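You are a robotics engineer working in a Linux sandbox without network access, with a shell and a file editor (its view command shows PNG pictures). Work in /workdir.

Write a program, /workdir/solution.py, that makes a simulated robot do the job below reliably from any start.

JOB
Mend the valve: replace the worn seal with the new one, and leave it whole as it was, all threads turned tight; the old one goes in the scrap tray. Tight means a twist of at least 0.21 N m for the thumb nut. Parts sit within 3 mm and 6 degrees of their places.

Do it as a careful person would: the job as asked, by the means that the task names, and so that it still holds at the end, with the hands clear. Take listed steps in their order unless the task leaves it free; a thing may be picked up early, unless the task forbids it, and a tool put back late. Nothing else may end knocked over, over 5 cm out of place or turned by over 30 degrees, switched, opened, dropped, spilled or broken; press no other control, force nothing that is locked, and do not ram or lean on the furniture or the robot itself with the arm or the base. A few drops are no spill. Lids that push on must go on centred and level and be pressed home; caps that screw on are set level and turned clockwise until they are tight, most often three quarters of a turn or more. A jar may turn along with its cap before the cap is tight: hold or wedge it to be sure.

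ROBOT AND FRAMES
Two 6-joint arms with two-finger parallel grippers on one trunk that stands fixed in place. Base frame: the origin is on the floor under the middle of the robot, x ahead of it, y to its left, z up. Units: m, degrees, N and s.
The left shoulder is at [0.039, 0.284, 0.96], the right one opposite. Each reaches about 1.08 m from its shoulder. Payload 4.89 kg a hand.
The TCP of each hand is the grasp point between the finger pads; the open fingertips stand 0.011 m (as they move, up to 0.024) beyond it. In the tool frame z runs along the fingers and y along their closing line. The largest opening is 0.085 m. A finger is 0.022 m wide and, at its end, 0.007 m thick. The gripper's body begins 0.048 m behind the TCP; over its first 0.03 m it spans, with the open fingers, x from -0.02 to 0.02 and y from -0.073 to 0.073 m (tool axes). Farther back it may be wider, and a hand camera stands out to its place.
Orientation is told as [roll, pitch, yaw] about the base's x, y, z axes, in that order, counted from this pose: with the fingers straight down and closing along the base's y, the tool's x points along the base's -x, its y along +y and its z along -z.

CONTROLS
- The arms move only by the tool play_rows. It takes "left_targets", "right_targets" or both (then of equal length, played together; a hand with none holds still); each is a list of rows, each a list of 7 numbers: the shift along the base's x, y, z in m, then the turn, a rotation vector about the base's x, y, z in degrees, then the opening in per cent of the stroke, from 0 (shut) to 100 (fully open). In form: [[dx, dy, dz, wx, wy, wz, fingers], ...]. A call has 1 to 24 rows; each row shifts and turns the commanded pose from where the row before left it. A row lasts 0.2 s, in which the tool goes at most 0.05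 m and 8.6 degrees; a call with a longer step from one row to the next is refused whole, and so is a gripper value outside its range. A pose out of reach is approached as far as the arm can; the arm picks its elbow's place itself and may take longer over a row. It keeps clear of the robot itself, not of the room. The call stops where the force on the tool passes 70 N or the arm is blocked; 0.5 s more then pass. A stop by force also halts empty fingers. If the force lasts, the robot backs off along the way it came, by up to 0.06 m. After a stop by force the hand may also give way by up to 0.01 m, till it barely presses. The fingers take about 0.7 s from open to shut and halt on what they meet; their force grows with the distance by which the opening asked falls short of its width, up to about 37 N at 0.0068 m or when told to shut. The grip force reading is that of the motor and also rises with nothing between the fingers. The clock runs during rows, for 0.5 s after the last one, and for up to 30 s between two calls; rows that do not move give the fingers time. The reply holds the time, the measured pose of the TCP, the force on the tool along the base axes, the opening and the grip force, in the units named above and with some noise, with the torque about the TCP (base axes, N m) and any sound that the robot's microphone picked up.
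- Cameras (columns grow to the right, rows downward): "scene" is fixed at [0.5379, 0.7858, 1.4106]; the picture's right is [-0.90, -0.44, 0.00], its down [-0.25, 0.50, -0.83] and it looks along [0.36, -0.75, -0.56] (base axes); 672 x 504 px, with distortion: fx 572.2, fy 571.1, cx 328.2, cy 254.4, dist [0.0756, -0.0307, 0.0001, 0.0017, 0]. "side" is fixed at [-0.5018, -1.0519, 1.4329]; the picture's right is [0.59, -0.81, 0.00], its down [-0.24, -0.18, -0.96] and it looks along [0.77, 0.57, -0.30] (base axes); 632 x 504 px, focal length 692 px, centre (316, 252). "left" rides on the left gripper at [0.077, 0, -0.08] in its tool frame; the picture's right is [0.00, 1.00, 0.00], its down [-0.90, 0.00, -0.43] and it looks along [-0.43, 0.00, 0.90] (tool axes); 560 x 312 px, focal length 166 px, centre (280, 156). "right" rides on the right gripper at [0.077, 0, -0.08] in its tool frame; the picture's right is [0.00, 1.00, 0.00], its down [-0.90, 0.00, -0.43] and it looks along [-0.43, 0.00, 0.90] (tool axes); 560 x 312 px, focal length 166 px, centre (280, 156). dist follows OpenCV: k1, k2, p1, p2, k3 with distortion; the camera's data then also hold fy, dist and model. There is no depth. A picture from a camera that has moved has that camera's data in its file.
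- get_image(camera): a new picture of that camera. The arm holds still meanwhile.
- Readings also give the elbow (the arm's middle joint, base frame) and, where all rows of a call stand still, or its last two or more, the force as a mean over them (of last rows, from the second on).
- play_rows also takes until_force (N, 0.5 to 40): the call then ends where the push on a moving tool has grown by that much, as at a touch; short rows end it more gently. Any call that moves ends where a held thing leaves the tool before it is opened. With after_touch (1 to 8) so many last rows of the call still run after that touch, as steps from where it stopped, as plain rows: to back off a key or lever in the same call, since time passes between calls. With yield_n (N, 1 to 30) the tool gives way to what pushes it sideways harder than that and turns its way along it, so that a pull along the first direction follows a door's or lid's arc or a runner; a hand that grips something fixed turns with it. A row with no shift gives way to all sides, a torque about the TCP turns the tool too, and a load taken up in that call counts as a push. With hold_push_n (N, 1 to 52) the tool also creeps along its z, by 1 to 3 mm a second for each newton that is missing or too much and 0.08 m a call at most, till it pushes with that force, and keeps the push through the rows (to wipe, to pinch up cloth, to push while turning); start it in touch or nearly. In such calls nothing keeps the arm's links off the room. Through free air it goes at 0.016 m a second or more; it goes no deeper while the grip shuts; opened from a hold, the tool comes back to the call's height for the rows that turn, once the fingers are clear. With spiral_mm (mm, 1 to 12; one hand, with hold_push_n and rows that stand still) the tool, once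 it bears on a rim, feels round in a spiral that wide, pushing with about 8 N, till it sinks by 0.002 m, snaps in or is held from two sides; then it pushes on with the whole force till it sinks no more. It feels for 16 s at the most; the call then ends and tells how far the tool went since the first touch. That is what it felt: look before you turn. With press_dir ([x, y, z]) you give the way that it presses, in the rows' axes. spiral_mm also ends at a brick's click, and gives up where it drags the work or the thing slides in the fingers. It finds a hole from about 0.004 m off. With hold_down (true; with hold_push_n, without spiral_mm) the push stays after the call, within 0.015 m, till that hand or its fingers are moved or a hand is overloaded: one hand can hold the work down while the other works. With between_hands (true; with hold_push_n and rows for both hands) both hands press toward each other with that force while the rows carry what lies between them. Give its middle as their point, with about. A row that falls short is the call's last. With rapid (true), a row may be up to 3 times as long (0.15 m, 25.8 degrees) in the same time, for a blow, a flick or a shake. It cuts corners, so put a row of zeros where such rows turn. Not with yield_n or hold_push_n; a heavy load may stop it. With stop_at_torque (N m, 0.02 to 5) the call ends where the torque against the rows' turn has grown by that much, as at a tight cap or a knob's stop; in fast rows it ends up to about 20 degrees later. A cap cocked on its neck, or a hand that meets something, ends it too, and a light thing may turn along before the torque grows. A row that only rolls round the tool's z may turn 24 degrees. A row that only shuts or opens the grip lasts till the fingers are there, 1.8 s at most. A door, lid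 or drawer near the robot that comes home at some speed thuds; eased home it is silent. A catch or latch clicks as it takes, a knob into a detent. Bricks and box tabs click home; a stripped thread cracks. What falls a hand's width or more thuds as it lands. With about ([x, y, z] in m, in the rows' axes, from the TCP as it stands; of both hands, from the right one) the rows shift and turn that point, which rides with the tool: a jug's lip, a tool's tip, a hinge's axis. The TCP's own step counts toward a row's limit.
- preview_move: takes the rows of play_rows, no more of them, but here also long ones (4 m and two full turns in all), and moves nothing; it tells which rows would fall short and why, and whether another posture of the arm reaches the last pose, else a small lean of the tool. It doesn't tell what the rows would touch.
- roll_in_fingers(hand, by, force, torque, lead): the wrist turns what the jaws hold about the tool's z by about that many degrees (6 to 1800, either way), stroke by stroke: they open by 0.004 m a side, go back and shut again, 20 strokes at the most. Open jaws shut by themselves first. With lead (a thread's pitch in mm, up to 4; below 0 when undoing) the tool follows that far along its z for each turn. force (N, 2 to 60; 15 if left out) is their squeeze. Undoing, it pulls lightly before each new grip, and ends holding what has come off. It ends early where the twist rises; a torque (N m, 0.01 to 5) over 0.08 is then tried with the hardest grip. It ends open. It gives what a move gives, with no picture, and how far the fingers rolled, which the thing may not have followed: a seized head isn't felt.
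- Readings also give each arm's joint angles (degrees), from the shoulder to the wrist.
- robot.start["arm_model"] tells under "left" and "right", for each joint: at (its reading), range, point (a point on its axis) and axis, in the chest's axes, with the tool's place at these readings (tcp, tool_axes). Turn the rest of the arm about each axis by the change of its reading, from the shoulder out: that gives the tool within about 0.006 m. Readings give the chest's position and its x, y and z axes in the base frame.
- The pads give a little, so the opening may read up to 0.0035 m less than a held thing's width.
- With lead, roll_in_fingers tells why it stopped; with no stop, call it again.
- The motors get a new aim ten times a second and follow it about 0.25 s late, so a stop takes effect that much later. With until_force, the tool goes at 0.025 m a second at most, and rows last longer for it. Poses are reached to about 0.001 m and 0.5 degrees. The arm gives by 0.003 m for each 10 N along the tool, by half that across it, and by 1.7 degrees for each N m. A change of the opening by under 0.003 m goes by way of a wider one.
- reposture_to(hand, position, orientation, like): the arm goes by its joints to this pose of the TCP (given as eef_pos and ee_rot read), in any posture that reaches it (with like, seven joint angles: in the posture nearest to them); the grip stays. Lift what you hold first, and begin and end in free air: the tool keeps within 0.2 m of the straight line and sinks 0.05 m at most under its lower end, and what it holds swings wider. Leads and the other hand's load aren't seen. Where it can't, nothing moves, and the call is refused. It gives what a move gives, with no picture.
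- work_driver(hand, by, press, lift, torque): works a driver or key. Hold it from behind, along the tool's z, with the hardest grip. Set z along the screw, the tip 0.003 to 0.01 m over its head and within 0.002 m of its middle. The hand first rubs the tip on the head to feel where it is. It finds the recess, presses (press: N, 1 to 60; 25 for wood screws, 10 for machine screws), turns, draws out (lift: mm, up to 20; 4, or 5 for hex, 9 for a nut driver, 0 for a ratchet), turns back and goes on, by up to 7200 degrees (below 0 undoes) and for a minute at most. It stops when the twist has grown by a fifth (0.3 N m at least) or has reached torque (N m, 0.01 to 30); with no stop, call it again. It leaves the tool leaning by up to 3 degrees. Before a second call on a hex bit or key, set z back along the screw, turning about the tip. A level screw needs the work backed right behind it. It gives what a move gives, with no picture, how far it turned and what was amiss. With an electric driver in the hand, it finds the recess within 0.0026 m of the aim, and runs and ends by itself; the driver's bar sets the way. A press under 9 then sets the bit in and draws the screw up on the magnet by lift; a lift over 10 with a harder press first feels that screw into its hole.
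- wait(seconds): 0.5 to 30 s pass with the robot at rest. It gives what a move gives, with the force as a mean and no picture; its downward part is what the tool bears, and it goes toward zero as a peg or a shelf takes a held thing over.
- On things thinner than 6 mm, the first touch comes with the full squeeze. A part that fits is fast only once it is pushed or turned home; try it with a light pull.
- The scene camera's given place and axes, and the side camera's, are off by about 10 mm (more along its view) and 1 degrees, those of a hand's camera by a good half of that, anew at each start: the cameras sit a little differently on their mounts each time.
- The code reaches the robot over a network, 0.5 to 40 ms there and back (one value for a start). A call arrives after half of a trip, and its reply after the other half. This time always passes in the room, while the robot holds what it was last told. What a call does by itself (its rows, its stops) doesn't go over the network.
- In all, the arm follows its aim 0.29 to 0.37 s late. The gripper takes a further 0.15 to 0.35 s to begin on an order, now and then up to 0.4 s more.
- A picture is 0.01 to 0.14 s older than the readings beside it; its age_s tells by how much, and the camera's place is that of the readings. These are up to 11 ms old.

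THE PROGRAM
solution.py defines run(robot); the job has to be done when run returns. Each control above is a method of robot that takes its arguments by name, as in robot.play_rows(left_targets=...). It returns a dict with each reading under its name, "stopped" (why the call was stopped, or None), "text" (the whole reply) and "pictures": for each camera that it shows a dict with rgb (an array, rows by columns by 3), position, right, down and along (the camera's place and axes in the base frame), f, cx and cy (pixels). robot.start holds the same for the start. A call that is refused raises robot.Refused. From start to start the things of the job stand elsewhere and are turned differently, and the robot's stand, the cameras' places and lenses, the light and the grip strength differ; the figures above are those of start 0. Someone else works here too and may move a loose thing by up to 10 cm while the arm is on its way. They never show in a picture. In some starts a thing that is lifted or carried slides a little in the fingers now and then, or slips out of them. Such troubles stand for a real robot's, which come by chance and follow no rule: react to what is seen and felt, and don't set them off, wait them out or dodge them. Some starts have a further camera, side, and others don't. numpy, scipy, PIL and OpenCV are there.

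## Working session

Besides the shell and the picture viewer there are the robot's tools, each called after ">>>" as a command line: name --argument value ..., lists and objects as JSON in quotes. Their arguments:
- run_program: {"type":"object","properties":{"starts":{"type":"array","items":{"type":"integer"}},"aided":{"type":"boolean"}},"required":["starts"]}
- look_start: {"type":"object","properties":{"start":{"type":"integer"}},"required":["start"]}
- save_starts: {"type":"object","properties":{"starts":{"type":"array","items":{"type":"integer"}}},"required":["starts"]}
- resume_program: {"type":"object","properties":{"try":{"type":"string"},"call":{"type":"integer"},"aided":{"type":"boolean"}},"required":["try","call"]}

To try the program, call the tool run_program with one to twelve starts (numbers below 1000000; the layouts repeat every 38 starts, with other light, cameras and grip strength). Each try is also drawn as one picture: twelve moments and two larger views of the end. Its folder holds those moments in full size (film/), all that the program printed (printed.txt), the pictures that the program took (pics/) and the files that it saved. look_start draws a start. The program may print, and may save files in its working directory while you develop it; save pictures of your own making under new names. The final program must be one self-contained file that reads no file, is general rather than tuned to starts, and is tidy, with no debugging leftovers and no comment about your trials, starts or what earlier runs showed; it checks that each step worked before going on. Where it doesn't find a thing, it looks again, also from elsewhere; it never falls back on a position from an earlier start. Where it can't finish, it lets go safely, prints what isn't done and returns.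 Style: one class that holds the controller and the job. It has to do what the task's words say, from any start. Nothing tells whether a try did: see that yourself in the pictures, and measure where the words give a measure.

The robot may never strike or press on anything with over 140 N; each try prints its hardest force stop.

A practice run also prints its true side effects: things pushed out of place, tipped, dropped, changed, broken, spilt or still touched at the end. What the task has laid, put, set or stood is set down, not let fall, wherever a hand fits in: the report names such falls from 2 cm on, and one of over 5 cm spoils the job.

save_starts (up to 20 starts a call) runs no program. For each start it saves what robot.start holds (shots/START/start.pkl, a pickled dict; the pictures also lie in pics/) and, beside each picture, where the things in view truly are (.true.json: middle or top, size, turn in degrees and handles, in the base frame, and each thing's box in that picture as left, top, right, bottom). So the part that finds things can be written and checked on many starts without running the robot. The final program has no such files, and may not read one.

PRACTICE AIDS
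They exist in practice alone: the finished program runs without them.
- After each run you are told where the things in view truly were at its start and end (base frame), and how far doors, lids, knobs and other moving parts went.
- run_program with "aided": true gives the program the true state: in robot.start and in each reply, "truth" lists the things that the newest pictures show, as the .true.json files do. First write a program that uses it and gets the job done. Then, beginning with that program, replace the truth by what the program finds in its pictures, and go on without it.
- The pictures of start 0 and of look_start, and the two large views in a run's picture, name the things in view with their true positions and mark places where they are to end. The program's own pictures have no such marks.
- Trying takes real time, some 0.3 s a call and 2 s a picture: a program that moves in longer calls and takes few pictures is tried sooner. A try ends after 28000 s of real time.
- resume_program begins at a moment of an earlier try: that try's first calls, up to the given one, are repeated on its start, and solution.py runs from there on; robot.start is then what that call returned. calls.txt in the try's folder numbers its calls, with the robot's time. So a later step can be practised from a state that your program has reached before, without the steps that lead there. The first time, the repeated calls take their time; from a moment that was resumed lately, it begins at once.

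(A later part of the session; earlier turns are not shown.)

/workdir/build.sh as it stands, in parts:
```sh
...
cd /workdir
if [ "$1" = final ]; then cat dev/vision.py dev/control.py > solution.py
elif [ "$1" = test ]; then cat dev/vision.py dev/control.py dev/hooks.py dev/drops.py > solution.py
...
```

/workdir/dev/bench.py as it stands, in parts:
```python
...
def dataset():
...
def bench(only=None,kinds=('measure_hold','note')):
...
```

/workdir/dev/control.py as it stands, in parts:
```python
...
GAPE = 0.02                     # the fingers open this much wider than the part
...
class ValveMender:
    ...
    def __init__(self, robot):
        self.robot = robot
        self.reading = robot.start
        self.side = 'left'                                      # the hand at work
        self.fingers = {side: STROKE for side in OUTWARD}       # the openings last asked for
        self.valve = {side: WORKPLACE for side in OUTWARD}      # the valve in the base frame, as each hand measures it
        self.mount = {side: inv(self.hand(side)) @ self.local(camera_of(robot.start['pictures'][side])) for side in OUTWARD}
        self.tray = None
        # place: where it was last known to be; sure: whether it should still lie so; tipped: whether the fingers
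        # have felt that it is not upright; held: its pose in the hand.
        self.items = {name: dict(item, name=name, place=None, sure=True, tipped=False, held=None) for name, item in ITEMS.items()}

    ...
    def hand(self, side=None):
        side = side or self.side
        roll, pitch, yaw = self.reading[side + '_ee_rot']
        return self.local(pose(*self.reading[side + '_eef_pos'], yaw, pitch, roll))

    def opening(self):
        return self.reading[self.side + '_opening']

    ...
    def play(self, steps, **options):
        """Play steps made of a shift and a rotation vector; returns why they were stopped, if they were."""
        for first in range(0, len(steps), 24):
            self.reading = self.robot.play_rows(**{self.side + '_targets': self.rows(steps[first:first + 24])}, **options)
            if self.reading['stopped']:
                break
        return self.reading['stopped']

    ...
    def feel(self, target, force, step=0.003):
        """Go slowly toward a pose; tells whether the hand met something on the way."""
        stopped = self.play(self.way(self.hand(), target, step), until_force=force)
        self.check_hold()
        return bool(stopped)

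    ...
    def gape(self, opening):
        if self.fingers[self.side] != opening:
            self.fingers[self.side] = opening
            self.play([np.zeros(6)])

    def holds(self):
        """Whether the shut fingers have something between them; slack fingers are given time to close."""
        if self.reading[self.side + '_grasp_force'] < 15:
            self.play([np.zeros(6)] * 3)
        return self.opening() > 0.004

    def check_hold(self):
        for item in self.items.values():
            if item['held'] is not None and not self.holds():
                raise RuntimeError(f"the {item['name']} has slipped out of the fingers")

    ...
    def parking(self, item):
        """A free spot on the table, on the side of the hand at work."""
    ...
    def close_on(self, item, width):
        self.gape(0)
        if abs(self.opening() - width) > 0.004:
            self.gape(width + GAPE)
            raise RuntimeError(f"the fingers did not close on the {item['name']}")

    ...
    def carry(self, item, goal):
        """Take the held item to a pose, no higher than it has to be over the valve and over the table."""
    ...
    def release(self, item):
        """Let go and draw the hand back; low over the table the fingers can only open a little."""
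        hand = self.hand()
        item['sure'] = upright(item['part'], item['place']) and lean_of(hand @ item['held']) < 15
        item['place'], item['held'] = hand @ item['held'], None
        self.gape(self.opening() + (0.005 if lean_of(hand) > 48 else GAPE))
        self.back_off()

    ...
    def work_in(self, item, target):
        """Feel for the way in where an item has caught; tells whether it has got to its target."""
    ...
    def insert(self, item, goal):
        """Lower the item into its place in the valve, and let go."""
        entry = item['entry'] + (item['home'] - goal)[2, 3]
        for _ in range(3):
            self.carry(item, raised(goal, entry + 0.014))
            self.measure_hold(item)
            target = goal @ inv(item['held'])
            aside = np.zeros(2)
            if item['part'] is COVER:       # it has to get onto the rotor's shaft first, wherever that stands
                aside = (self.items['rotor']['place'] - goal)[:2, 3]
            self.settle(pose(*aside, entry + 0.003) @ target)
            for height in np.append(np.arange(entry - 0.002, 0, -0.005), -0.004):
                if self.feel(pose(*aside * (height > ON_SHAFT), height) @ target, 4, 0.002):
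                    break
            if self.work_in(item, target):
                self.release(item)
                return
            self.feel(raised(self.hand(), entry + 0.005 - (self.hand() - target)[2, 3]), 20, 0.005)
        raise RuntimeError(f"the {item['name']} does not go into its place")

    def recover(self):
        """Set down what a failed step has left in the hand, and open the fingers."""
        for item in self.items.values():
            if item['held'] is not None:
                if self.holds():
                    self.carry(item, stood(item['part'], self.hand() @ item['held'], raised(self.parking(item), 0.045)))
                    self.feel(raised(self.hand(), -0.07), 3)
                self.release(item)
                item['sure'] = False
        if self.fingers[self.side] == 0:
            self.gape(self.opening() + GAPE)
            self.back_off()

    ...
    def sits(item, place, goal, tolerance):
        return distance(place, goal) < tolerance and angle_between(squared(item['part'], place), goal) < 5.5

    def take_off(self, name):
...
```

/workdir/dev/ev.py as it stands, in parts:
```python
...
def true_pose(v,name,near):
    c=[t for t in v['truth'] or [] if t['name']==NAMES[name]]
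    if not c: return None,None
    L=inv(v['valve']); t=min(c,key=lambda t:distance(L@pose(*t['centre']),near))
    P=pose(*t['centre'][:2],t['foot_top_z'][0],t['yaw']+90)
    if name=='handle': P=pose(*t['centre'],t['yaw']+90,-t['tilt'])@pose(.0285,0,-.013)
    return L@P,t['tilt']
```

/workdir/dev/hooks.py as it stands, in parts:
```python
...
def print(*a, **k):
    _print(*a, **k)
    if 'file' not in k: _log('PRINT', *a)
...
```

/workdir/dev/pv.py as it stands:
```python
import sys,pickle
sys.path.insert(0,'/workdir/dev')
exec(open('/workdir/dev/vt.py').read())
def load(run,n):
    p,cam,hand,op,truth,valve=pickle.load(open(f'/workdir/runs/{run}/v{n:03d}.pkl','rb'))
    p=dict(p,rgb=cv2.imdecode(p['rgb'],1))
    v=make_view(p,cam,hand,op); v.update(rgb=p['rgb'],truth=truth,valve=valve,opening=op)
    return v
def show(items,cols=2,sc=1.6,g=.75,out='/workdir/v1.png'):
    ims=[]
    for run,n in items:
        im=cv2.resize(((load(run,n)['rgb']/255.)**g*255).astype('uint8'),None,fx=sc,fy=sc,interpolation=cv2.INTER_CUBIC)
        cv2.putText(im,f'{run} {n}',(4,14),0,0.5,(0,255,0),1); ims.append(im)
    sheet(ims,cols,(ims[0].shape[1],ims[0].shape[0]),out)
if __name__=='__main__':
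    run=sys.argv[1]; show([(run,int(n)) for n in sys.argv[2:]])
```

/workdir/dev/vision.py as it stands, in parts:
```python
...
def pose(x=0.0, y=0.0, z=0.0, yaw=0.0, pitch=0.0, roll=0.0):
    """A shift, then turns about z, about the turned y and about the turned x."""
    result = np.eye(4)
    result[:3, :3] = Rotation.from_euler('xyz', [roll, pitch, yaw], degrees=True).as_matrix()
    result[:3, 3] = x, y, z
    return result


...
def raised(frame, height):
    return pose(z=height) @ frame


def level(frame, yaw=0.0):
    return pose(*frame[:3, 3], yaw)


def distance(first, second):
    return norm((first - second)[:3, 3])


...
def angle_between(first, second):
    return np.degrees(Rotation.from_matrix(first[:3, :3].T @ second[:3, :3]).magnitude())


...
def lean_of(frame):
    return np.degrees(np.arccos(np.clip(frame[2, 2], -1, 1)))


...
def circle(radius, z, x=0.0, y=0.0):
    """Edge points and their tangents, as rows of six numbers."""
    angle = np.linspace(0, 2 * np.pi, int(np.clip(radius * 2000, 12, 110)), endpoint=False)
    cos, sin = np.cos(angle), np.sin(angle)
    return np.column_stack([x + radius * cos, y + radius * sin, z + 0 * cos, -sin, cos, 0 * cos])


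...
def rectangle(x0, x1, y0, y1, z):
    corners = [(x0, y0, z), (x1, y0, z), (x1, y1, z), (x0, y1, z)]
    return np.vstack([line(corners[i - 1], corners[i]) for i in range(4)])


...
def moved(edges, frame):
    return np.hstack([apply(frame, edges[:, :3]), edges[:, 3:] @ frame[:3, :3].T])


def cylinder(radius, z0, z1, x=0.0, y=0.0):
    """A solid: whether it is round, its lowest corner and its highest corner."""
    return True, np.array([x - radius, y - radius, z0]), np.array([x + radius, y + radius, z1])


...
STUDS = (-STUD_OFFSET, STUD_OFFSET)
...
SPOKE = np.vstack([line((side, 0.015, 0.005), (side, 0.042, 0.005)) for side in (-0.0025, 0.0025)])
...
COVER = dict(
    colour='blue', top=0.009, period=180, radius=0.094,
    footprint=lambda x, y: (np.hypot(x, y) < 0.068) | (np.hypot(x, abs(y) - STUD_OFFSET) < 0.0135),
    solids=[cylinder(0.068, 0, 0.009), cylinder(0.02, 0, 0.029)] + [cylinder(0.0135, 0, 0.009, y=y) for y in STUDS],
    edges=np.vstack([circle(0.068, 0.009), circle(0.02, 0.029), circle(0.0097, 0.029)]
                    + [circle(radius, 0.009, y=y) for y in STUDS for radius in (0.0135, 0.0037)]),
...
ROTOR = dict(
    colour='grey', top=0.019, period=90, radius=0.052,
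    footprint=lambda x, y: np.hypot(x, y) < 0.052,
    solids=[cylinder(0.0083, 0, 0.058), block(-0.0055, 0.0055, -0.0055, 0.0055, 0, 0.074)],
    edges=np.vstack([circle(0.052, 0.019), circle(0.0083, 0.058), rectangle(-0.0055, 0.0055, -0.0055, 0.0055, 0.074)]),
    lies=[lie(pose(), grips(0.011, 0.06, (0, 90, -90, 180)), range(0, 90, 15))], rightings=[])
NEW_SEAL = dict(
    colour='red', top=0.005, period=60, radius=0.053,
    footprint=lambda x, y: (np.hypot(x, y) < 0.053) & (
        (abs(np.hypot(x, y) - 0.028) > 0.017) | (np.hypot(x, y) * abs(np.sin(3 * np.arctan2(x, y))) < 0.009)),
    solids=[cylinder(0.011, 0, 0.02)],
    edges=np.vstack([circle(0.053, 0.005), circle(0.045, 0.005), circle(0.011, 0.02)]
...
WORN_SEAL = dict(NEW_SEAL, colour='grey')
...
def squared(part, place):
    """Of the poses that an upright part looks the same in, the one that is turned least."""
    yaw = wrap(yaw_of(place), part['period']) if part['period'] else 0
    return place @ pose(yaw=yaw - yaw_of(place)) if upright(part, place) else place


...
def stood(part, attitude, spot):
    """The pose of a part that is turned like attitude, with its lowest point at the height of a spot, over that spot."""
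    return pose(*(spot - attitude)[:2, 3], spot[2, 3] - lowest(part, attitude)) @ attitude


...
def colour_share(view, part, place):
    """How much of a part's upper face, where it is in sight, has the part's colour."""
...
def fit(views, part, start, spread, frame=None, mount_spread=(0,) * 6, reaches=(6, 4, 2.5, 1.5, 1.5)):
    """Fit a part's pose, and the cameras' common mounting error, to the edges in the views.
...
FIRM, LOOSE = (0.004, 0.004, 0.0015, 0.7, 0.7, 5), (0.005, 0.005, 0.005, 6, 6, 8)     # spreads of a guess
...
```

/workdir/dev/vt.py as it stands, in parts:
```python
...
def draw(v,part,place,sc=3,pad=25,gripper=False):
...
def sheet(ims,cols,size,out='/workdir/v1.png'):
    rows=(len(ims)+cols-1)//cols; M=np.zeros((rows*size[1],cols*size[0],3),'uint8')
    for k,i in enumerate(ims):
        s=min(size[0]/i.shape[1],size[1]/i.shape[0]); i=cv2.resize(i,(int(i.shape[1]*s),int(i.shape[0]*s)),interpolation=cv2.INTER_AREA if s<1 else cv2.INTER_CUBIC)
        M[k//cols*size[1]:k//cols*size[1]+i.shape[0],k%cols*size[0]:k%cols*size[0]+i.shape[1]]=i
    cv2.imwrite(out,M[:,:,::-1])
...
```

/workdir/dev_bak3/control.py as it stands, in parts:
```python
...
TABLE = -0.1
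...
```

```bash
cd /workdir; cp -r dev dev_bak7; python - <<'E'
p='dev/control.py'; s=open(p).read()
def rep(a,b):
    global s
    assert s.count(a)==1,(s.count(a),a)
    s=s.replace(a,b)
rep('''    def holds(self):
        """Whether the shut fingers have something between them; slack fingers are given time to close."""
        if self.reading[self.side + '_grasp_force'] < 15:
            self.play([np.zeros(6)] * 3)
        return self.opening() > 0.004

    def check_hold(self):
        for item in self.items.values():
            if item['held'] is not None and not self.holds():
''','''    def holds(self):
        """Whether the fingers still have what they closed on; slack fingers are given time to close."""
        if self.reading[self.side + '_grasp_force'] < 15:
            self.play([np.zeros(6)] * 3)
        return abs(self.opening() - self.gripped) < 0.004

    def check_hold(self):
        for item in self.items.values():
            if item['held'] is not None and not self.holds():
''')
rep('''        self.tray = None
''','''        self.gripped = None                                     # the width of what the fingers last closed on
        self.tray = None
''')
rep('''        self.gape(0)
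        if abs(self.opening() - width) > 0.004:
''','''        self.gape(0)
        self.gripped = self.opening()
        if abs(self.gripped - width) > 0.004:
''')
rep('''                if self.holds():
                    self.carry(item, stood(item['part'], self.hand() @ item['held'], raised(self.parking(item), 0.045)))
                    self.feel(raised(self.hand(), -0.07), 3)
                self.release(item)
                item['sure'] = False
        if self.fingers[self.side] == 0:
            self.gape(self.opening() + GAPE)
''','''                if self.holds():
                    self.carry(item, stood(item['part'], self.hand() @ item['held'], raised(self.parking(item), 0.045)))
                item['place'], item['held'], item['sure'] = self.hand() @ item['held'], None, False
        if self.fingers[self.side] == 0:
            if self.opening() > 0.004:
                self.feel(raised(self.hand(), TABLE - self.hand()[2, 3]), 3)
            self.gape(self.opening() + GAPE)
''')
rep('''            if self.work_in(item, target):
                self.release(item)
''','''            if self.work_in(item, target):
                self.release(item)
                item['place'] = level(item['place']) @ pose(*-goal[:3, 3]) @ goal
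''')
rep('''        return distance(place, goal) < tolerance and angle_between(squared(item['part'], place), goal) < 5.5
''','''        askew = lean_of(place) if item['part'] is ROTOR else angle_between(squared(item['part'], place), goal)
        return distance(place, goal) < tolerance and askew < 5.5
''')
open(p,'w').write(s)
E
cat dev/land.py dev/t31.py; grep -h LANDED runs/020_*/log.txt | cut -c1-200; grep -c "slipped\|left the tool" runs/022_*/printed.txt; grep -h "note rotor" runs/022_*/log.txt | grep -E "\-23\. " | cut -c1-150 | tail -30
```

```text
# ================= where dropped parts land =================
def _fall(m, name, rng, sign, x):
    item = m.items[name]; part = item['part']
    m.recover(); item['side'] = 'left' if sign > 0 else 'right'; m.use(item['side'])
    m.pick(item, m.parking(item) @ part['lies'][0]['rest'])
    y = rng.uniform(.045, .17); at = pose(x * y / .2, sign * y, .069 if name == 'cover' else .041)
    m.travel(at @ inv(item['held']), .075 + .03)
    item['place'], item['held'], item['sure'] = m.hand() @ item['held'], None, False
    _log('DROP', name, _six(item['place']))
    m.gape(m.opening() + .03); m.back_off()
    for vp in (pose(0.02, sign * .2, .14), pose(0.0, sign * .16, .11, 50 * sign)):
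        m.look_from(vp)
    for t in _S['truth']:
        if t['name'] == _NAMES[name]: _log('LANDED', name, 'from y %.0f x %.0f' % (y * 1000, x * 1000), 'at', m.local(pose(*t['centre']))[:3, 3] * 1000, 'yaw', t['yaw'], 'tilt', t['tilt'], 'view', _S['n'])
    item['place'] = None
def _job(m):
    seed = int(abs(m.robot.start['left_eef_pos'][0]) * 1e4); rng = np.random.default_rng(seed)
    for s in [(m.find_valve,), (m.calibrate_both,), (m.survey,)]: m.attempt(*s)
    for n in ('handle', 'right nut', 'left nut'): m.attempt(m.take_off, n)
    x = rng.choice([0, .05])
    if seed % 2:
        _fall(m, 'cover', rng, -1, x); _fall(m, 'rotor', rng, 1, x)
        _fall(m, 'worn seal', rng, -1, x)
    else:
        m.attempt(m.take_off, 'cover'); _fall(m, 'rotor', rng, -1, x); _fall(m, 'worn seal', rng, 1, x)
    m.withdraw()
exec(open('/workdir/dev/t28.py').read().split("if __name__")[0])
L=[('020_start12',25,'valve cover'),('020_start2',25,'valve cover'),('020_start10',28,'valve rotor'),('020_start1',28,'valve rotor'),('020_start9',28,'valve rotor'),('020_start0',28,'valve rotor'),
('020_start0',30,'worn seal'),('020_start1',32,'worn seal'),('020_start2',30,'worn seal'),('020_start7',31,'worn seal'),('020_start11',32,'worn seal'),('020_start3',31,'worn seal')]
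ims=[crop(*a,half=80,sc=2) for a in L]
sheet(ims,4,(320,320),'/workdir/v1.png')
  363.9  LANDED cover from y 139 x 0 at [-262.   -32.7 -825.6] yaw -166.0 tilt 180 view 25
  392.6  LANDED rotor from y 149 x 0 at [ -0.3 153.3 -55.8] yaw -91.0 tilt 8 view 28
  424.1  LANDED worn seal from y 101 x 0 at [   0.3 -115.7  -45.6] yaw -102.0 tilt 75 view 31
  418.5  LANDED rotor from y 131 x 0 at [   0.3 -240.7  -73.6] yaw 90.0 tilt 131 view 29
  449.6  LANDED worn seal from y 135 x 0 at [  2.1 125.4 -48. ] yaw -86.0 tilt 62 view 32
  400.8  LANDED rotor from y 134 x 50 at [  64.1 -247.8  -72.1] yaw 113.0 tilt 129 view 28
  433.4  LANDED worn seal from y 47 x 50 at [10.8 50.  10.3] yaw -90.0 tilt 0 view 31
  427.1  LANDED rotor from y 125 x 0 at [   1.9 -160.8  -56.1] yaw -91.0 tilt 7 view 29
  459.1  LANDED worn seal from y 126 x 0 at [  2.2 208.2 -88.3] yaw 84.0 tilt 173 view 32
  378.8  LANDED cover from y 115 x 50 at [  87.3 -231.7  -86. ] yaw 31.0 tilt 180 view 25
  408.7  LANDED rotor from y 133 x 50 at [ 65.4 230.3 -72.8] yaw 50.0 tilt 131 view 28
  439.5  LANDED worn seal from y 66 x 50 at [ 16.6 -65.6  10. ] yaw -122.0 tilt 0 view 31
  354.9  LANDED cover from y 165 x 0 at [  70.9 -155.3  -77.5] yaw -139.0 tilt 6 view 25
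  385.2  LANDED rotor from y 168 x 0 at [  0.7 167.3 -62.7] yaw -89.0 tilt 0 view 28
  414.7  LANDED worn seal from y 99 x 0 at [ -32.8 -114.5  -46.5] yaw -40.0 tilt 70 view 31
  405.8  LANDED rotor from y 80 x 50 at [ 117.6 -125.8  -54.5] yaw -158.0 tilt 9 view 28
  440.0  LANDED worn seal from y 97 x 50 at [-37.5 166.7 -89.6] yaw 118.0 tilt 180 view 31
  393.5  LANDED rotor from y 98 x 0 at [  -1.5 -322.8  -62.6] yaw -91.0 tilt 0 view 28
  424.2  LANDED worn seal from y 53 x 0 at [21.  56.4  9.6] yaw -79.0 tilt 0 view 31
  410.6  LANDED rotor from y 108 x 0 at [   2.2 -214.1  -74.4] yaw 92.0 tilt 131 view 28
  442.2  LANDED worn seal from y 49 x 0 at [11.1 41.  10.3] yaw -94.0 tilt 0 view 31
  368.5  LANDED cover from y 86 x 50 at [  32.8 -209.9  -86.6] yaw 150.0 tilt 180 view 25
  399.7  LANDED rotor from y 120 x 50 at [ 52.5 279.8 -71.5] yaw 88.0 tilt 129 view 28
  432.3  LANDED worn seal from y 118 x 50 at [  28.9 -120.9  -49.6] yaw -124.0 tilt 62 view 31
  380.1  LANDED rotor from y 133 x 50 at [  59.  -209.9  -47.6] yaw -151.0 tilt 90 view 28
  413.5  LANDED worn seal from y 122 x 50 at [ 21.5 141.3 -90.4] yaw -104.0 tilt 178 view 31
runs/022_start23/printed.txt:0
runs/022_start24/printed.txt:0
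runs/022_start26/printed.txt:0
runs/022_start28/printed.txt:1
runs/022_start29/printed.txt:0
runs/022_start31/printed.txt:0
runs/022_start33/printed.txt:0
runs/022_start34/printed.txt:0
runs/022_start35/printed.txt:0
runs/022_start37/printed.txt:0
runs/022_start38/printed.txt:1
runs/022_start39/printed.txt:0
  639.3    note rotor   [  1.   -0.  -23.    0.    0.    4.9] truth yaw -1 tilt 0 err [ 1.1 -0.1 -0.5] snap
  661.9   note rotor   [  0.7  -0.1 -23.    0.    0.   -5.3] truth yaw 0 tilt 0 err [ 1.8 -0.2 -0.5] snap
  413.6    note rotor   [ -1.7  -0.6 -23.    0.    0.    0. ] truth yaw -0 tilt 0 err [-0.6  0.1 -0.2] snap
  621.5   note rotor   [  1.3   2.6 -23.    0.    0.   -4.6] truth yaw -0 tilt 0 err [ 1.4  1.3 -0.2] snap
  622.6    note rotor   [ -0.2   2.5 -23.    0.    0.   -5.8] truth yaw -0 tilt 0 err [-0.2  1.2 -0.2] snap
  644.9   note rotor   [ -0.8  -0.4 -23.    0.    0.    4.8] truth yaw -0 tilt 0 err [-0.8 -0.7 -0.2] snap
  400.9    note rotor   [  1.9   0.2 -23.    0.    0.    5.4] truth yaw 0 tilt 0 err [ 2.  -0.1 -0.4] snap
  552.8   note rotor   [  2.6   1.4 -23.    0.    0.    5.5] truth yaw 0 tilt 0 err [ 1.7  0.1 -0.4] snap
  554.9    note rotor   [  2.6   1.2 -23.    0.    0.    0.3] truth yaw 0 tilt 0 err [ 1.6 -0.1 -0.4] snap
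  577.4   note rotor   [  1.3   0.5 -23.    0.    0.   -4.7] truth yaw 0 tilt 0 err [ 1.4  0.2 -0.4] snap
  379.5    note rotor   [  0.9   0.7 -23.    0.    0.   -7.1] truth yaw 0 tilt 0 err [ 0.1  0.5 -1.1] snap
  521.2   note rotor   [  0.1  -0.2 -23.    0.    0.   -3.5] truth yaw 0 tilt 0 err [ 1.3 -0.3 -1.1] snap
  390.9    note rotor   [  1.   -0.1 -23.    0.    0.    2.9] truth yaw -0 tilt 0 err [ 1.2 -0.1 -0.3] snap
  532.7   note rotor   [  1.4   1.4 -23.    0.    0.    7.7] truth yaw -0 tilt 0 err [ 1.6 -0.6 -0.3] snap
  534.8    note rotor   [  1.4   1.2 -23.    0.    0.   10.2] truth yaw -0 tilt 0 err [ 1.6 -0.8 -0.3] snap
  572.5   note rotor   [  0.6  -0.6 -23.    0.    0.    1.1] truth yaw 5 tilt 0 err [ 1.8 -0.5 -0.3] snap
  384.3    note rotor   [  1.   -0.  -23.    0.    0.   -7.2] truth yaw -0 tilt 0 err [ 2.   0.6 -0.6] snap
  523.0   note rotor   [  1.2  -0.  -23.    0.    0.   -7.3] truth yaw -0 tilt 0 err [ 1.3 -0.3 -0.6] snap
  524.8    note rotor   [  0.8  -0.3 -23.    0.    0.   -5.1] truth yaw -0 tilt 0 err [ 0.8 -0.7 -0.6] snap
  546.0   note rotor   [ -1.3   0.4 -23.    0.    0.    4.9] truth yaw -0 tilt 0 err [-0.2  0.1 -0.6] snap
  432.9    note rotor   [  0.6   0.  -23.    0.    0.    0.5] truth yaw 0 tilt 0 err [ 0.7 -0.2 -0.3] snap
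  574.1   note rotor   [  1.   -0.1 -23.    0.    0.   -6. ] truth yaw 0 tilt 0 err [ 1.1  0.7 -0.3] snap
  576.0    note rotor   [  1.1  -0.1 -23.    0.    0.    2.9] truth yaw 0 tilt 0 err [ 1.2  0.7 -0.3] snap
  577.2    note rotor   [  0.8  -0.2 -23.    0.    0.   -7. ] truth yaw 0 tilt 0 err [ 0.9  0.6 -0.3] snap
  578.4    note rotor   [  1.2  -0.4 -23.    0.    0.   -1.9] truth yaw 0 tilt 0 err [ 1.3  0.4 -0.3] snap
  601.1   note rotor   [  0.2   0.4 -23.    0.    0.   -8.1] truth yaw 0 tilt 0 err [ 1.3  0.2 -0.3] snap
  603.3    note rotor   [  0.2  -0.1 -23.    0.    0.   -4.7] truth yaw 0 tilt 0 err [ 1.3 -0.3 -0.3] snap
  627.5   note rotor   [  0.7   0.5 -23.    0.    0.   -1.4] truth yaw 0 tilt 0 err [ 0.8  0.3 -0.3] snap
  407.9    note rotor   [  1.7   0.9 -23.    0.    0.    2.9] truth yaw 1 tilt 0 err [1.8 0.8 0.1] snap
  547.5   note rotor   [  0.6  -0.4 -23.    0.    0.   -3.9] truth yaw -0 tilt 0 err [-0.4  0.5  0.1] snap
```

```bash
cd /workdir; cat dev/vt.py; grep -B3 "  552.8   note rotor" runs/022_start31/log.txt | cut -c1-100; grep -B3 "  532.7   note rotor" runs/022_start34/log.txt | cut -c1-100;  grep -B3 "  379.5    note rotor" runs/022_start33/log.txt | cut -c1-100; python dev/t31.py
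```

```text
import sys,pickle,json,glob,time
sys.path.insert(0,'/workdir/dev')
exec(open('/workdir/dev/vision.py').read())
np.set_printoptions(precision=2,suppress=True,linewidth=200)
CAM=np.eye(4)
def hand_from_cam(p):
    v=dict(camera=camera_of(p))
    M=np.eye(4); M[:3,:3]=Rotation.from_matrix(np.column_stack([[0,1,0],[.9025,0,.4306],[.4306,0,-.9025]])).as_matrix(); M[:3,3]=[-.077,0,.0802]
    return v['camera']@np.linalg.inv(M)
def lv(f,opening=None,mount=None):
    r=pickle.load(open(f,'rb')); p=list(r['pictures'].values())[0]
    if opening is None: opening=r['reading'][6] if 'reading' in r else 0.085
    v=make_view(p,camera_of(p),hand_from_cam(p),opening); v['rgb']=p['rgb']; v['truth']=r.get('truth')
    if mount is not None: v['camera']=v['camera']@mount
    return v
def draw(v,part,place,sc=3,pad=25,gripper=False):
    idx,tg,n,st=match_edges(v,part,place,v['camera'],1.5)
    px=project(v,apply(place,part['edges'][idx,:3]))
    im=cv2.resize(((v['rgb']/255.)**.75*255).astype('uint8'),None,fx=sc,fy=sc,interpolation=cv2.INTER_CUBIC)
    for a,b,s in zip(px,tg,st):
        good=s>.6 and np.linalg.norm(a-b)<.8
        cv2.circle(im,tuple(np.round(((a+.5)*sc-.5)*4).astype(int).tolist()),4,(0,255,0) if good else (255,0,0),-1,cv2.LINE_AA,2)
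    if pad is None or not len(px): return im
    lo=np.maximum(px.min(0)-pad,0).astype(int)*sc; hi=(px.max(0)+pad).astype(int)*sc
    return im[lo[1]:hi[1],lo[0]:hi[0]]
def sheet(ims,cols,size,out='/workdir/v1.png'):
    rows=(len(ims)+cols-1)//cols; M=np.zeros((rows*size[1],cols*size[0],3),'uint8')
    for k,i in enumerate(ims):
        s=min(size[0]/i.shape[1],size[1]/i.shape[0]); i=cv2.resize(i,(int(i.shape[1]*s),int(i.shape[0]*s)),interpolation=cv2.INTER_AREA if s<1 else cv2.INTER_CUBIC)
        M[k//cols*size[1]:k//cols*size[1]+i.shape[0],k%cols*size[0]:k%cols*size[0]+i.shape[1]]=i
    cv2.imwrite(out,M[:,:,::-1])
def six(T): return np.r_[T[:3,3]*1000,Rotation.from_matrix(T[:3,:3]).as_rotvec(degrees=True)]
def truthV(s):
    c=[t for t in json.load(open(f'/workdir/shots/{s%38}/pics/000_right.true.json'))['things'] if t['name']=='valve cover'][0]['centre']
    return pose(c[0],c[1],.84)
  552.8     play  6  r [  0.4   0.  135.9  -0.    0.2   0.3] F[0.1, 0.4, -0.2] T[0.01, -0.03, 0.0] o
  552.8   LOOK 43
  552.8   recognise grey [  1.7   0.9 -24.4   0.   -0.3   5.5] {0: (0.91, 1.0)} n1 0.0s
  552.8   note rotor   [  2.6   1.4 -23.    0.    0.    5.5] truth yaw 0 tilt 0 err [ 1.7  0.1 -0.4]
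  532.7     play  6  r [  1.    0.2 135.6   0.4   0.3   0.1] F[0.5, 0.0, 0.1] T[0.0, -0.01, 0.02] op
  532.7   LOOK 43
  532.7   recognise grey [  1.    1.2 -23.7   0.2  -0.6   5.7] {0: (0.91, 1.0)} n1 0.0s
  532.7   note rotor   [  1.4   1.4 -23.    0.    0.    7.7] truth yaw -0 tilt 0 err [ 1.6 -0.6 -0.3
  379.5    play  13  r [  0.4   0.3 137.4  -0.    0.1   0. ] F[-0.1, -0.2, 0.5] T[-0.02, 0.02, 0.02]
  379.5    LOOK 30
  379.5    recognise grey [  0.6   0.5 -23.7  -0.    0.2  -4.2] {0: (0.89, 1.0)} n1 0.0s
  379.5    note rotor   [  0.9   0.7 -23.    0.    0.   -7.1] truth yaw 0 tilt 0 err [ 0.1  0.5 -1.1
```

View /workdir/v1.png

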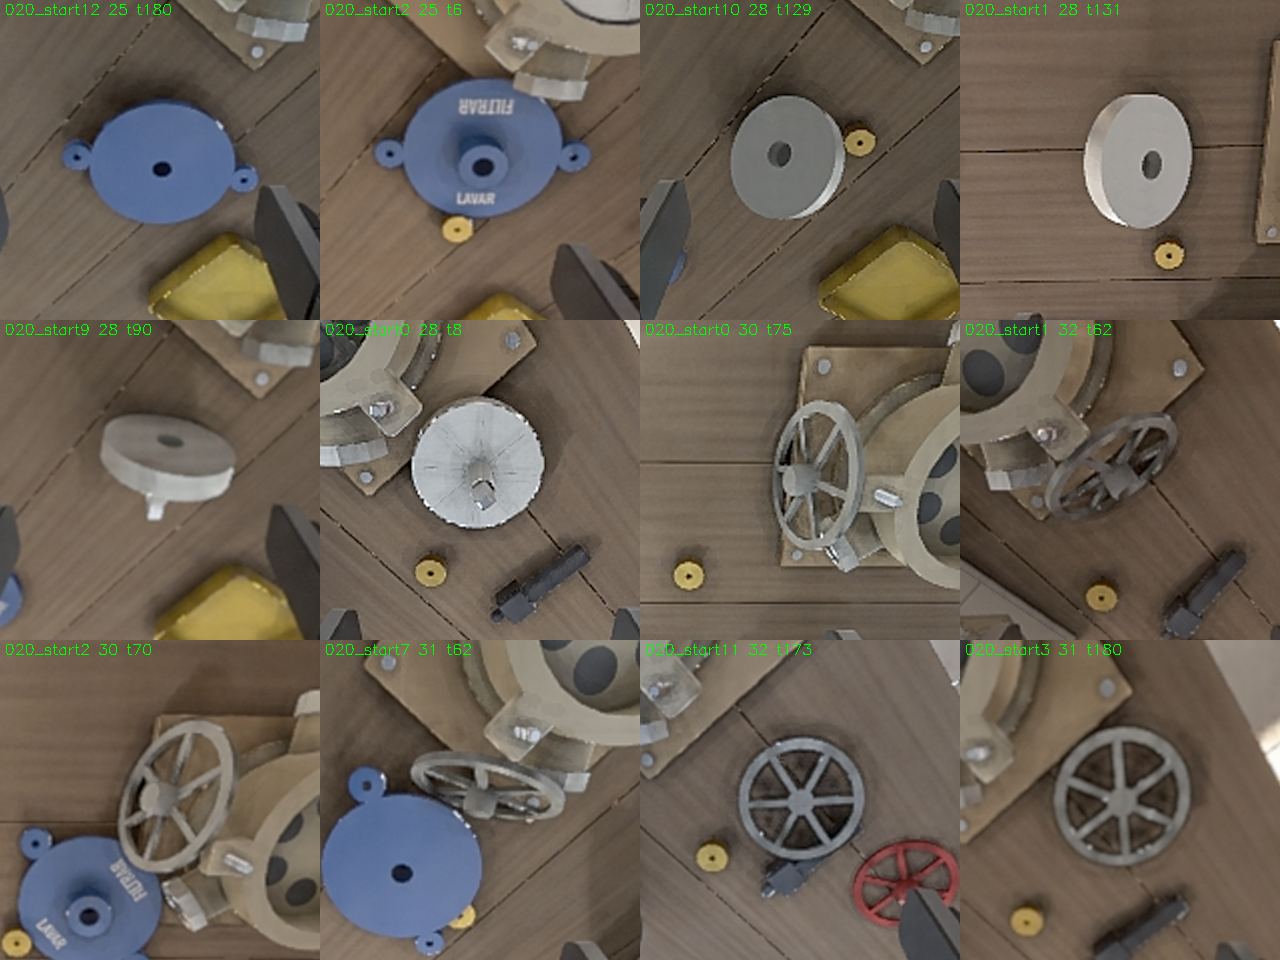

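```bash
cd /workdir
cat dev/bench.py; cat > dev/t40.py <<'E'
exec(open('/workdir/dev/ev.py').read())
ims=[]
for run,n in (('022_start31',43),('022_start34',43),('022_start33',30),('022_start35',43)):
    v=load(run,n); P,t=true_pose(v,'rotor',pose()); print(six(P))
    ims.append(draw(v,ROTOR,P,sc=5,pad=12))
sheet(ims,2,(640,560))
E
python dev/t40.py
```

```text
exec(open('/workdir/dev/ev.py').read())
import collections,os
def dataset():
    f='/workdir/bench.pkl'
    if os.path.exists(f): return pickle.load(open(f,'rb'))
    D=[]
    for kind in ('measure_hold','note'):
        for run,n,name,g,rest in events('01[689]_*',kind):
            v=load(run,n); est=v['hand']@g if kind=='measure_hold' else g
            P,tilt=true_pose(v,name,est)
            if P is None or tilt>12: continue
            if name=='handle': P=P@pose(-.0008)
            part=parts()[name]
            if part['period']!=360: P=P@pose(yaw=(wrap(yaw_of(P)-yaw_of(est),part['period']) if part['period'] else 0)+yaw_of(est)-yaw_of(P))
            D.append((kind,run,n,name,P,est))
    pickle.dump(D,open(f,'wb')); return D
def bench(only=None,kinds=('measure_hold','note')):
    R=collections.defaultdict(list); rng=np.random.default_rng(0)
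    for kind,run,n,name,P,est in dataset():
        if only and not any(o in name for o in only) or kind not in kinds: continue
        v=load(run,n); part=parts()[name]
        g=pose(*rng.normal(0,.001,2),rng.normal(0,.0005))@P
        if kind=='measure_hold':
            pl,_,s=fit([v],part,g,(0.003, 0.0007, 0.003, 0.7, 4, 4 if part['period'] in (60, 180) else 0.3),frame=v['hand']@pose(z=-.016))
        else: pl,_,s=fit([v],part,g,FIRM,frame=level(g))
        R[(name.replace('left ','').replace('right ',''),kind[:4],'valve' if abs(P[1,3])<.1 else 'table')].append([s,*(pl-P)[:3,3]*1000,wrap(yaw_of(pl)-yaw_of(P))])
    for k,a in sorted(R.items()):
        a=np.array(a); print('%-28s n%3d sup %.2f %.2f mean %s sd %s max %s'%(' '.join(k),len(a),a[:,0].min(),np.median(a[:,0]),a[:,1:].mean(0).round(1),a[:,1:].std(0).round(1),np.abs(a[:,1:]).max(0).round(1)))
if __name__=='__main__': bench()
[  0.96   1.33 -22.59   0.     0.     0.09]
[ -0.2    1.97 -22.65   0.     0.    -0.01]
[  0.83   0.16 -21.86   0.     0.     0.02]
[ -0.03   0.34 -22.38   0.     0.    -0.02]
```

View /workdir/v1.png

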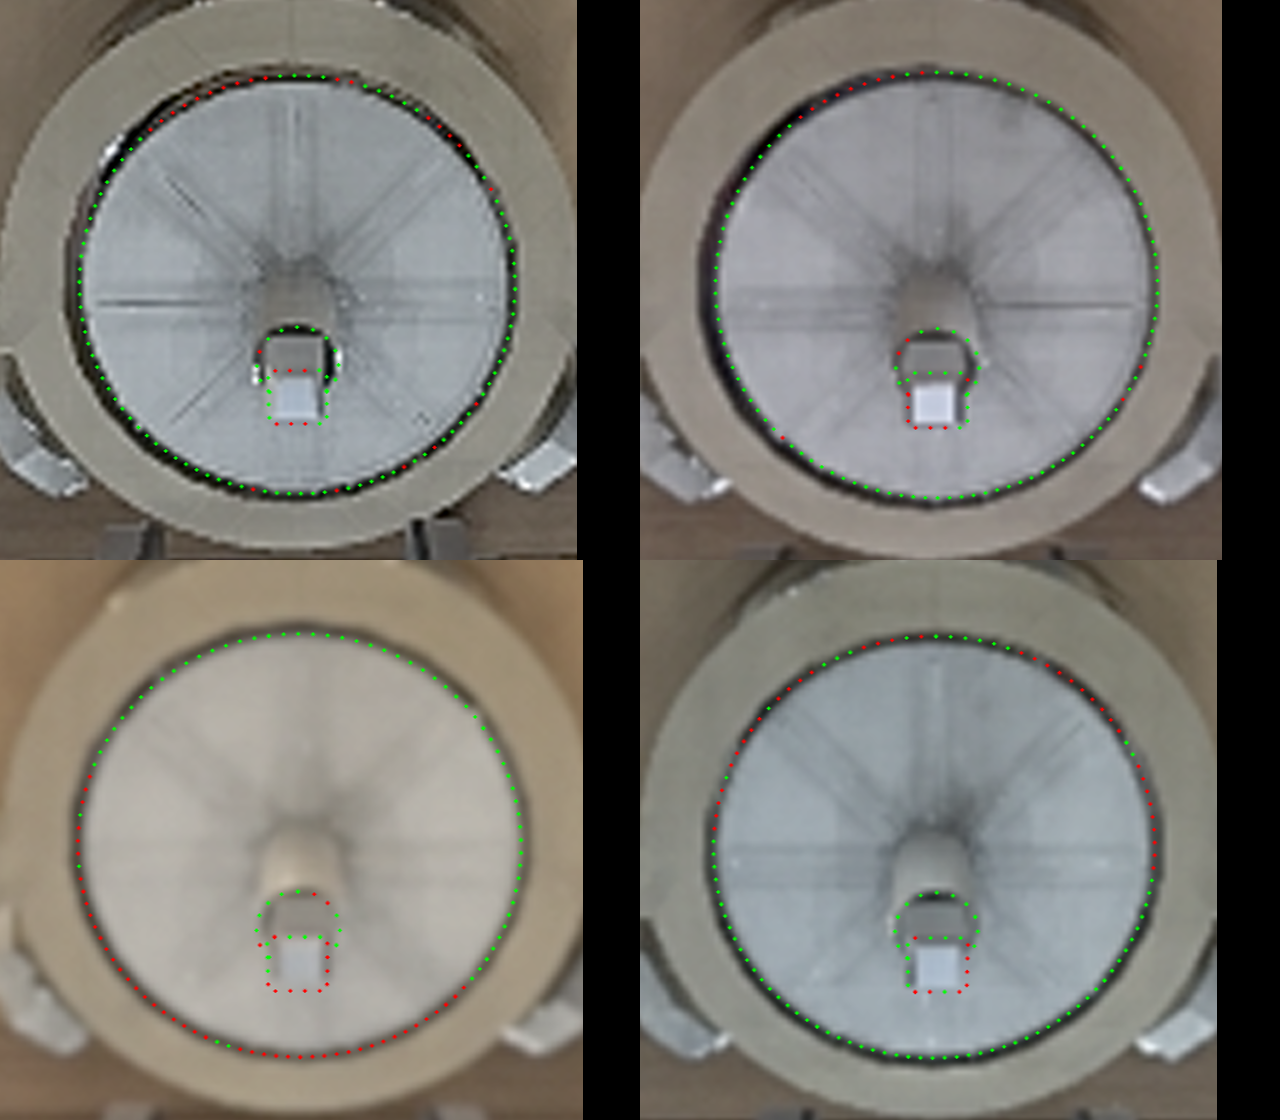

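```bash
cd /workdir; rm -f bench.pkl; sed -i "s/events('01\[689\]_\*',kind)/[e for pat in ('018_*','022_*') for e in events(pat,kind)]/" dev/bench.py; cat > dev/t41.py <<'E'
exec(open('/workdir/dev/bench.py').read().split("if __name__")[0])
import functools
load=functools.lru_cache(None)(load)
bench(['rotor'])
for r,top,sq,zs in ((.0515,.019,.0043,.0745),(.051,.019,.0043,.0745),(.051,.018,.0043,.0745),(.0515,.018,.0043,.0745)):
    print(r,top,sq,zs)
    ROTOR['edges']=np.vstack([circle(r,top),circle(.0083,.058),rectangle(-sq,sq,-sq,sq,zs)])
    bench(['rotor'])
E
python dev/t41.py
```

```text
bash:  7628 Killed                     python dev/t41.py
```

```bash
cd /workdir; free -g | head -2; nproc; sed -i '/functools/d' dev/t41.py; python dev/t41.py
```

```text
               total        used        free      shared  buff/cache   available
Mem:               3           0           3           0           0           3
2
rotor meas table             n 23 sup 0.67 0.75 mean [ 0.5  0.  -0.1 -0. ] sd [0.9 0.3 0.9 0. ] max [2.5 0.5 2.9 0.1]
rotor meas valve             n 30 sup 0.64 0.77 mean [ 0.1 -0.1  0.1  0. ] sd [0.4 0.5 0.6 0. ] max [1.1 1.1 1.4 0. ]
rotor note table             n 48 sup 0.68 0.77 mean [-0.1 -0.1  0.1 -0. ] sd [0.6 0.4 0.8 0.8] max [1.4 0.7 1.8 3.8]
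rotor note valve             n 63 sup 0.70 0.88 mean [ 0.6  0.1 -0.7 -0.4] sd [0.8 0.5 0.8 3.9] max [2.8 1.7 2.5 6.8]
0.0515 0.019 0.0043 0.0745
rotor meas table             n 23 sup 0.60 0.74 mean [ 0.2 -0.   0.8 -0. ] sd [1.1 0.3 0.9 0. ] max [2.  0.6 2.3 0.1]
rotor meas valve             n 30 sup 0.62 0.74 mean [-0.8 -0.1  1.6  0. ] sd [0.5 0.4 0.6 0. ] max [2.  0.9 2.9 0. ]
rotor note table             n 48 sup 0.68 0.76 mean [-0.2 -0.1  1.  -0.1] sd [0.7 0.4 0.8 1.3] max [1.5 0.9 2.9 3.9]
rotor note valve             n 63 sup 0.69 0.91 mean [ 0.8  0.1 -0.8 -0.1] sd [0.7 0.4 0.8 2.6] max [2.5 0.9 2.3 4.7]
0.051 0.019 0.0043 0.0745
rotor meas table             n 23 sup 0.58 0.75 mean [-0.4  0.   1.9 -0. ] sd [1.1 0.4 1.  0. ] max [2.4 0.7 3.6 0.1]
rotor meas valve             n 30 sup 0.59 0.73 mean [-1.3 -0.1  2.6  0. ] sd [0.7 0.5 0.7 0. ] max [2.5 1.  4.3 0.1]
rotor note table             n 48 sup 0.53 0.72 mean [-0.1 -0.1  1.4 -0.3] sd [0.6 0.4 0.5 3.4] max [1.4 1.  2.5 6.7]
rotor note valve             n 63 sup 0.80 0.92 mean [ 0.6  0.1 -0.1  0. ] sd [0.4 0.4 0.5 0.4] max [1.6 1.  1.2 1.3]
0.051 0.018 0.0043 0.0745
rotor meas table             n 23 sup 0.58 0.73 mean [-0.3  0.1  2.7 -0. ] sd [1.4 0.4 1.2 0. ] max [2.5 0.7 4.3 0.1]
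rotor meas valve             n 30 sup 0.56 0.73 mean [-1.3 -0.1  3.4  0. ] sd [0.5 0.5 0.6 0. ] max [2.8 1.  5.  0.1]
rotor note table             n 48 sup 0.45 0.68 mean [ 0.3 -0.1  1.5 -0.3] sd [0.5 0.4 0.5 4.3] max [1.5 1.1 2.5 7.3]
rotor note valve             n 63 sup 0.75 0.91 mean [ 0.7  0.1  0.6 -0. ] sd [0.4 0.4 0.5 0.4] max [1.8 1.  2.  2. ]
0.0515 0.018 0.0043 0.0745
rotor meas table             n 23 sup 0.61 0.72 mean [ 0.1  0.   1.7 -0. ] sd [1.3 0.3 1.1 0. ] max [2.3 0.6 3.4 0.1]
rotor meas valve             n 30 sup 0.64 0.73 mean [-0.7 -0.1  2.3  0. ] sd [0.5 0.4 0.6 0. ] max [1.9 0.9 3.8 0. ]
rotor note table             n 48 sup 0.61 0.74 mean [ 0.1 -0.1  1.2 -0.2] sd [0.7 0.4 0.6 2.5] max [1.8 0.9 2.7 5.5]
rotor note valve             n 63 sup 0.79 0.91 mean [ 1.2  0.1 -0.8 -0.1] sd [0.5 0.4 0.5 1.5] max [2.6 1.  1.9 3.5]
```

```bash
cd /workdir; cat > dev/t41.py <<'E'
exec(open('/workdir/dev/bench.py').read().split("if __name__")[0])
ROTOR['solids']=ROTOR['solids']+[cylinder(.052,0,.019)]
for r,top,sq,zs in ((.052,.019,.0043,.0745),(.0517,.0192,.0045,.0745)):
    print(r,top,sq,zs)
    ROTOR['edges']=np.vstack([circle(r,top),circle(.0083,.058),rectangle(-sq,sq,-sq,sq,zs),circle(.052,0),circle(.012,0)])
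    bench(['rotor'])
print('before'); bench(['cover','seal'])
COVER['edges']=np.vstack([COVER['edges'],circle(.068,0),circle(.0097,0)]+[circle(radius,0,y=y) for y in STUDS for radius in (.0135,.0037)])
for S in (NEW_SEAL,WORN_SEAL):
    S['solids']=S['solids']+[cylinder(.053,0,.005)]
    S['edges']=np.vstack([S['edges'],circle(.053,0),circle(.045,0)]+[moved(SPOKE,pose(z=-.005,yaw=yaw)) for yaw in range(0,360,60)])
print('after'); bench(['cover','seal'])
E
python dev/t41.py
```

```text
0.052 0.019 0.0043 0.0745
rotor meas table             n 23 sup 0.71 0.79 mean [-0.1 -0.   0.4 -0. ] sd [0.4 0.3 0.7 0. ] max [1.  0.6 1.4 0.1]
rotor meas valve             n 30 sup 0.66 0.77 mean [-0.3 -0.   0.3  0. ] sd [0.4 0.4 0.6 0. ] max [1.4 1.  1.7 0. ]
rotor note table             n 48 sup 0.71 0.76 mean [-0.1 -0.1  0.2  0. ] sd [0.5 0.3 0.6 0.6] max [1.1 0.8 1.2 2.4]
rotor note valve             n 63 sup 0.67 0.84 mean [ 0.7  0.1 -0.7 -0.4] sd [0.7 0.5 0.7 3.9] max [2.9 1.8 2.4 5.9]
0.0517 0.0192 0.0045 0.0745
rotor meas table             n 23 sup 0.64 0.76 mean [-0.2 -0.   0.8 -0. ] sd [0.4 0.3 0.6 0. ] max [1.1 0.6 1.8 0.1]
rotor meas valve             n 30 sup 0.71 0.81 mean [-0.4 -0.   0.8  0. ] sd [0.4 0.4 0.6 0. ] max [1.4 1.  2.4 0.1]
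rotor note table             n 48 sup 0.69 0.76 mean [-0.2 -0.1  0.6 -0. ] sd [0.5 0.3 0.6 0.4] max [1.2 0.8 1.7 1. ]
rotor note valve             n 63 sup 0.67 0.86 mean [ 0.8  0.  -0.7 -0.4] sd [0.6 0.4 0.8 3.6] max [2.9 1.8 2.4 5.2]
before
cover meas table             n 23 sup 0.62 0.78 mean [0.2 0.  0.6 0.1] sd [0.3 0.4 0.6 0.3] max [0.7 1.  1.9 0.6]
cover meas valve             n 26 sup 0.60 0.78 mean [ 0.2  0.   0.6 -0. ] sd [0.3 0.4 0.5 0.3] max [0.9 1.  1.7 0.6]
cover note table             n 52 sup 0.75 0.85 mean [-0.3 -0.   0.2 -0. ] sd [0.4 0.4 0.4 0.3] max [1.  0.9 1.4 0.7]
cover note valve             n 47 sup 0.69 0.79 mean [ 0.2 -0.1 -0.3  0.1] sd [0.3 0.3 0.4 0.2] max [0.8 1.  1.4 0.5]
new seal meas valve          n 25 sup 0.51 0.66 mean [-0.3  0.   0.4  0.2] sd [0.5 0.5 1.1 0.7] max [1.6 0.8 4.  2.3]
new seal note table          n 25 sup 0.79 0.86 mean [-0.3 -0.   0.4 -0. ] sd [0.3 0.4 0.4 0.3] max [0.8 0.8 1.1 0.7]
new seal note valve          n 27 sup 0.63 0.72 mean [-0.  -0.1 -0.4  0. ] sd [0.5 0.3 0.5 0.3] max [1.2 0.6 1.4 0.6]
worn seal meas table         n 23 sup 0.65 0.73 mean [-0.3 -0.1  0.5  0. ] sd [0.4 0.4 0.6 0.5] max [1.6 0.9 1.8 2.1]
worn seal note table         n 23 sup 0.74 0.85 mean [-0.4 -0.   0.2  0.1] sd [0.3 0.4 0.4 0.2] max [1.1 0.7 1.  0.5]
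worn seal note valve         n 23 sup 0.49 0.63 mean [-0.4  0.1 -0.1 -0. ] sd [0.8 0.4 0.6 0.5] max [2.1 1.1 1.7 1.7]
after
cover meas table             n 23 sup 0.62 0.79 mean [0.2 0.  0.7 0.1] sd [0.3 0.4 0.6 0.3] max [0.7 1.  1.9 0.6]
cover meas valve             n 26 sup 0.60 0.77 mean [0.2 0.  0.7 0. ] sd [0.3 0.4 0.5 0.3] max [1.  1.  1.7 0.6]
cover note table             n 52 sup 0.74 0.83 mean [-0.3 -0.   0.2 -0. ] sd [0.4 0.4 0.4 0.3] max [1.  0.9 1.3 0.7]
cover note valve             n 47 sup 0.67 0.78 mean [ 0.2 -0.1 -0.3  0.1] sd [0.3 0.3 0.5 0.2] max [0.9 1.  1.4 0.5]
new seal meas valve          n 25 sup 0.52 0.68 mean [0.  0.  0.1 0.1] sd [0.5 0.4 1.  0.7] max [1.1 0.8 3.6 2.5]
new seal note table          n 25 sup 0.78 0.84 mean [-0.2 -0.   0.3 -0. ] sd [0.3 0.4 0.4 0.3] max [0.8 0.8 1.  0.7]
new seal note valve          n 27 sup 0.61 0.70 mean [ 0.1 -0.1 -0.5  0. ] sd [0.5 0.3 0.6 0.3] max [1.1 0.6 1.6 0.6]
worn seal meas table         n 23 sup 0.62 0.73 mean [ 0.2 -0.1  0.5 -0.1] sd [0.4 0.4 0.7 0.3] max [1.  0.8 2.4 0.6]
worn seal note table         n 23 sup 0.69 0.82 mean [-0.3 -0.   0.1  0.1] sd [0.4 0.4 0.4 0.2] max [1.1 0.7 0.9 0.5]
worn seal note valve         n 23 sup 0.49 0.62 mean [-0.4  0.1 -0.2 -0. ] sd [0.8 0.4 0.6 0.5] max [2.  1.1 1.7 1.7]
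```

```bash
cd /workdir; cat > dev/t42.py <<'E'
exec(open('/workdir/dev/bench.py').read().split("if __name__")[0])
L=[]
for kind,run,n,name,P,est in dataset():
    if kind=='note' and name=='worn seal' and abs(P[1,3])<.1:
        v=load(run,n); pl,_,s=fit([v],WORN_SEAL,P,FIRM,frame=level(P)); L.append((s,run,n,P,colour_share(v,WORN_SEAL,pl)))
L.sort(key=lambda x:x[0]); print([(round(a[0],2),round(float(a[4]),2)) for a in L])
sheet([draw(load(r,n),WORN_SEAL,P,sc=5,pad=12) for s,r,n,P,_ in L[:3]+L[-1:]],2,(640,560))
E
python dev/t42.py
```

```text
[(np.float64(0.48), 0.88), (np.float64(0.52), 0.92), (np.float64(0.54), 0.89), (np.float64(0.54), 0.91), (np.float64(0.56), 0.76), (np.float64(0.58), 0.92), (np.float64(0.6), 0.86), (np.float64(0.6), 0.89), (np.float64(0.6), 0.73), (np.float64(0.61), 0.87), (np.float64(0.62), 0.87), (np.float64(0.62), 0.93), (np.float64(0.64), 0.79), (np.float64(0.64), 0.88), (np.float64(0.64), 0.95), (np.float64(0.68), 0.83), (np.float64(0.7), 0.79), (np.float64(0.7), 0.8), (np.float64(0.71), 0.92), (np.float64(0.72), 0.89), (np.float64(0.72), 0.96), (np.float64(0.72), 0.89), (np.float64(0.78), 0.77)]
```

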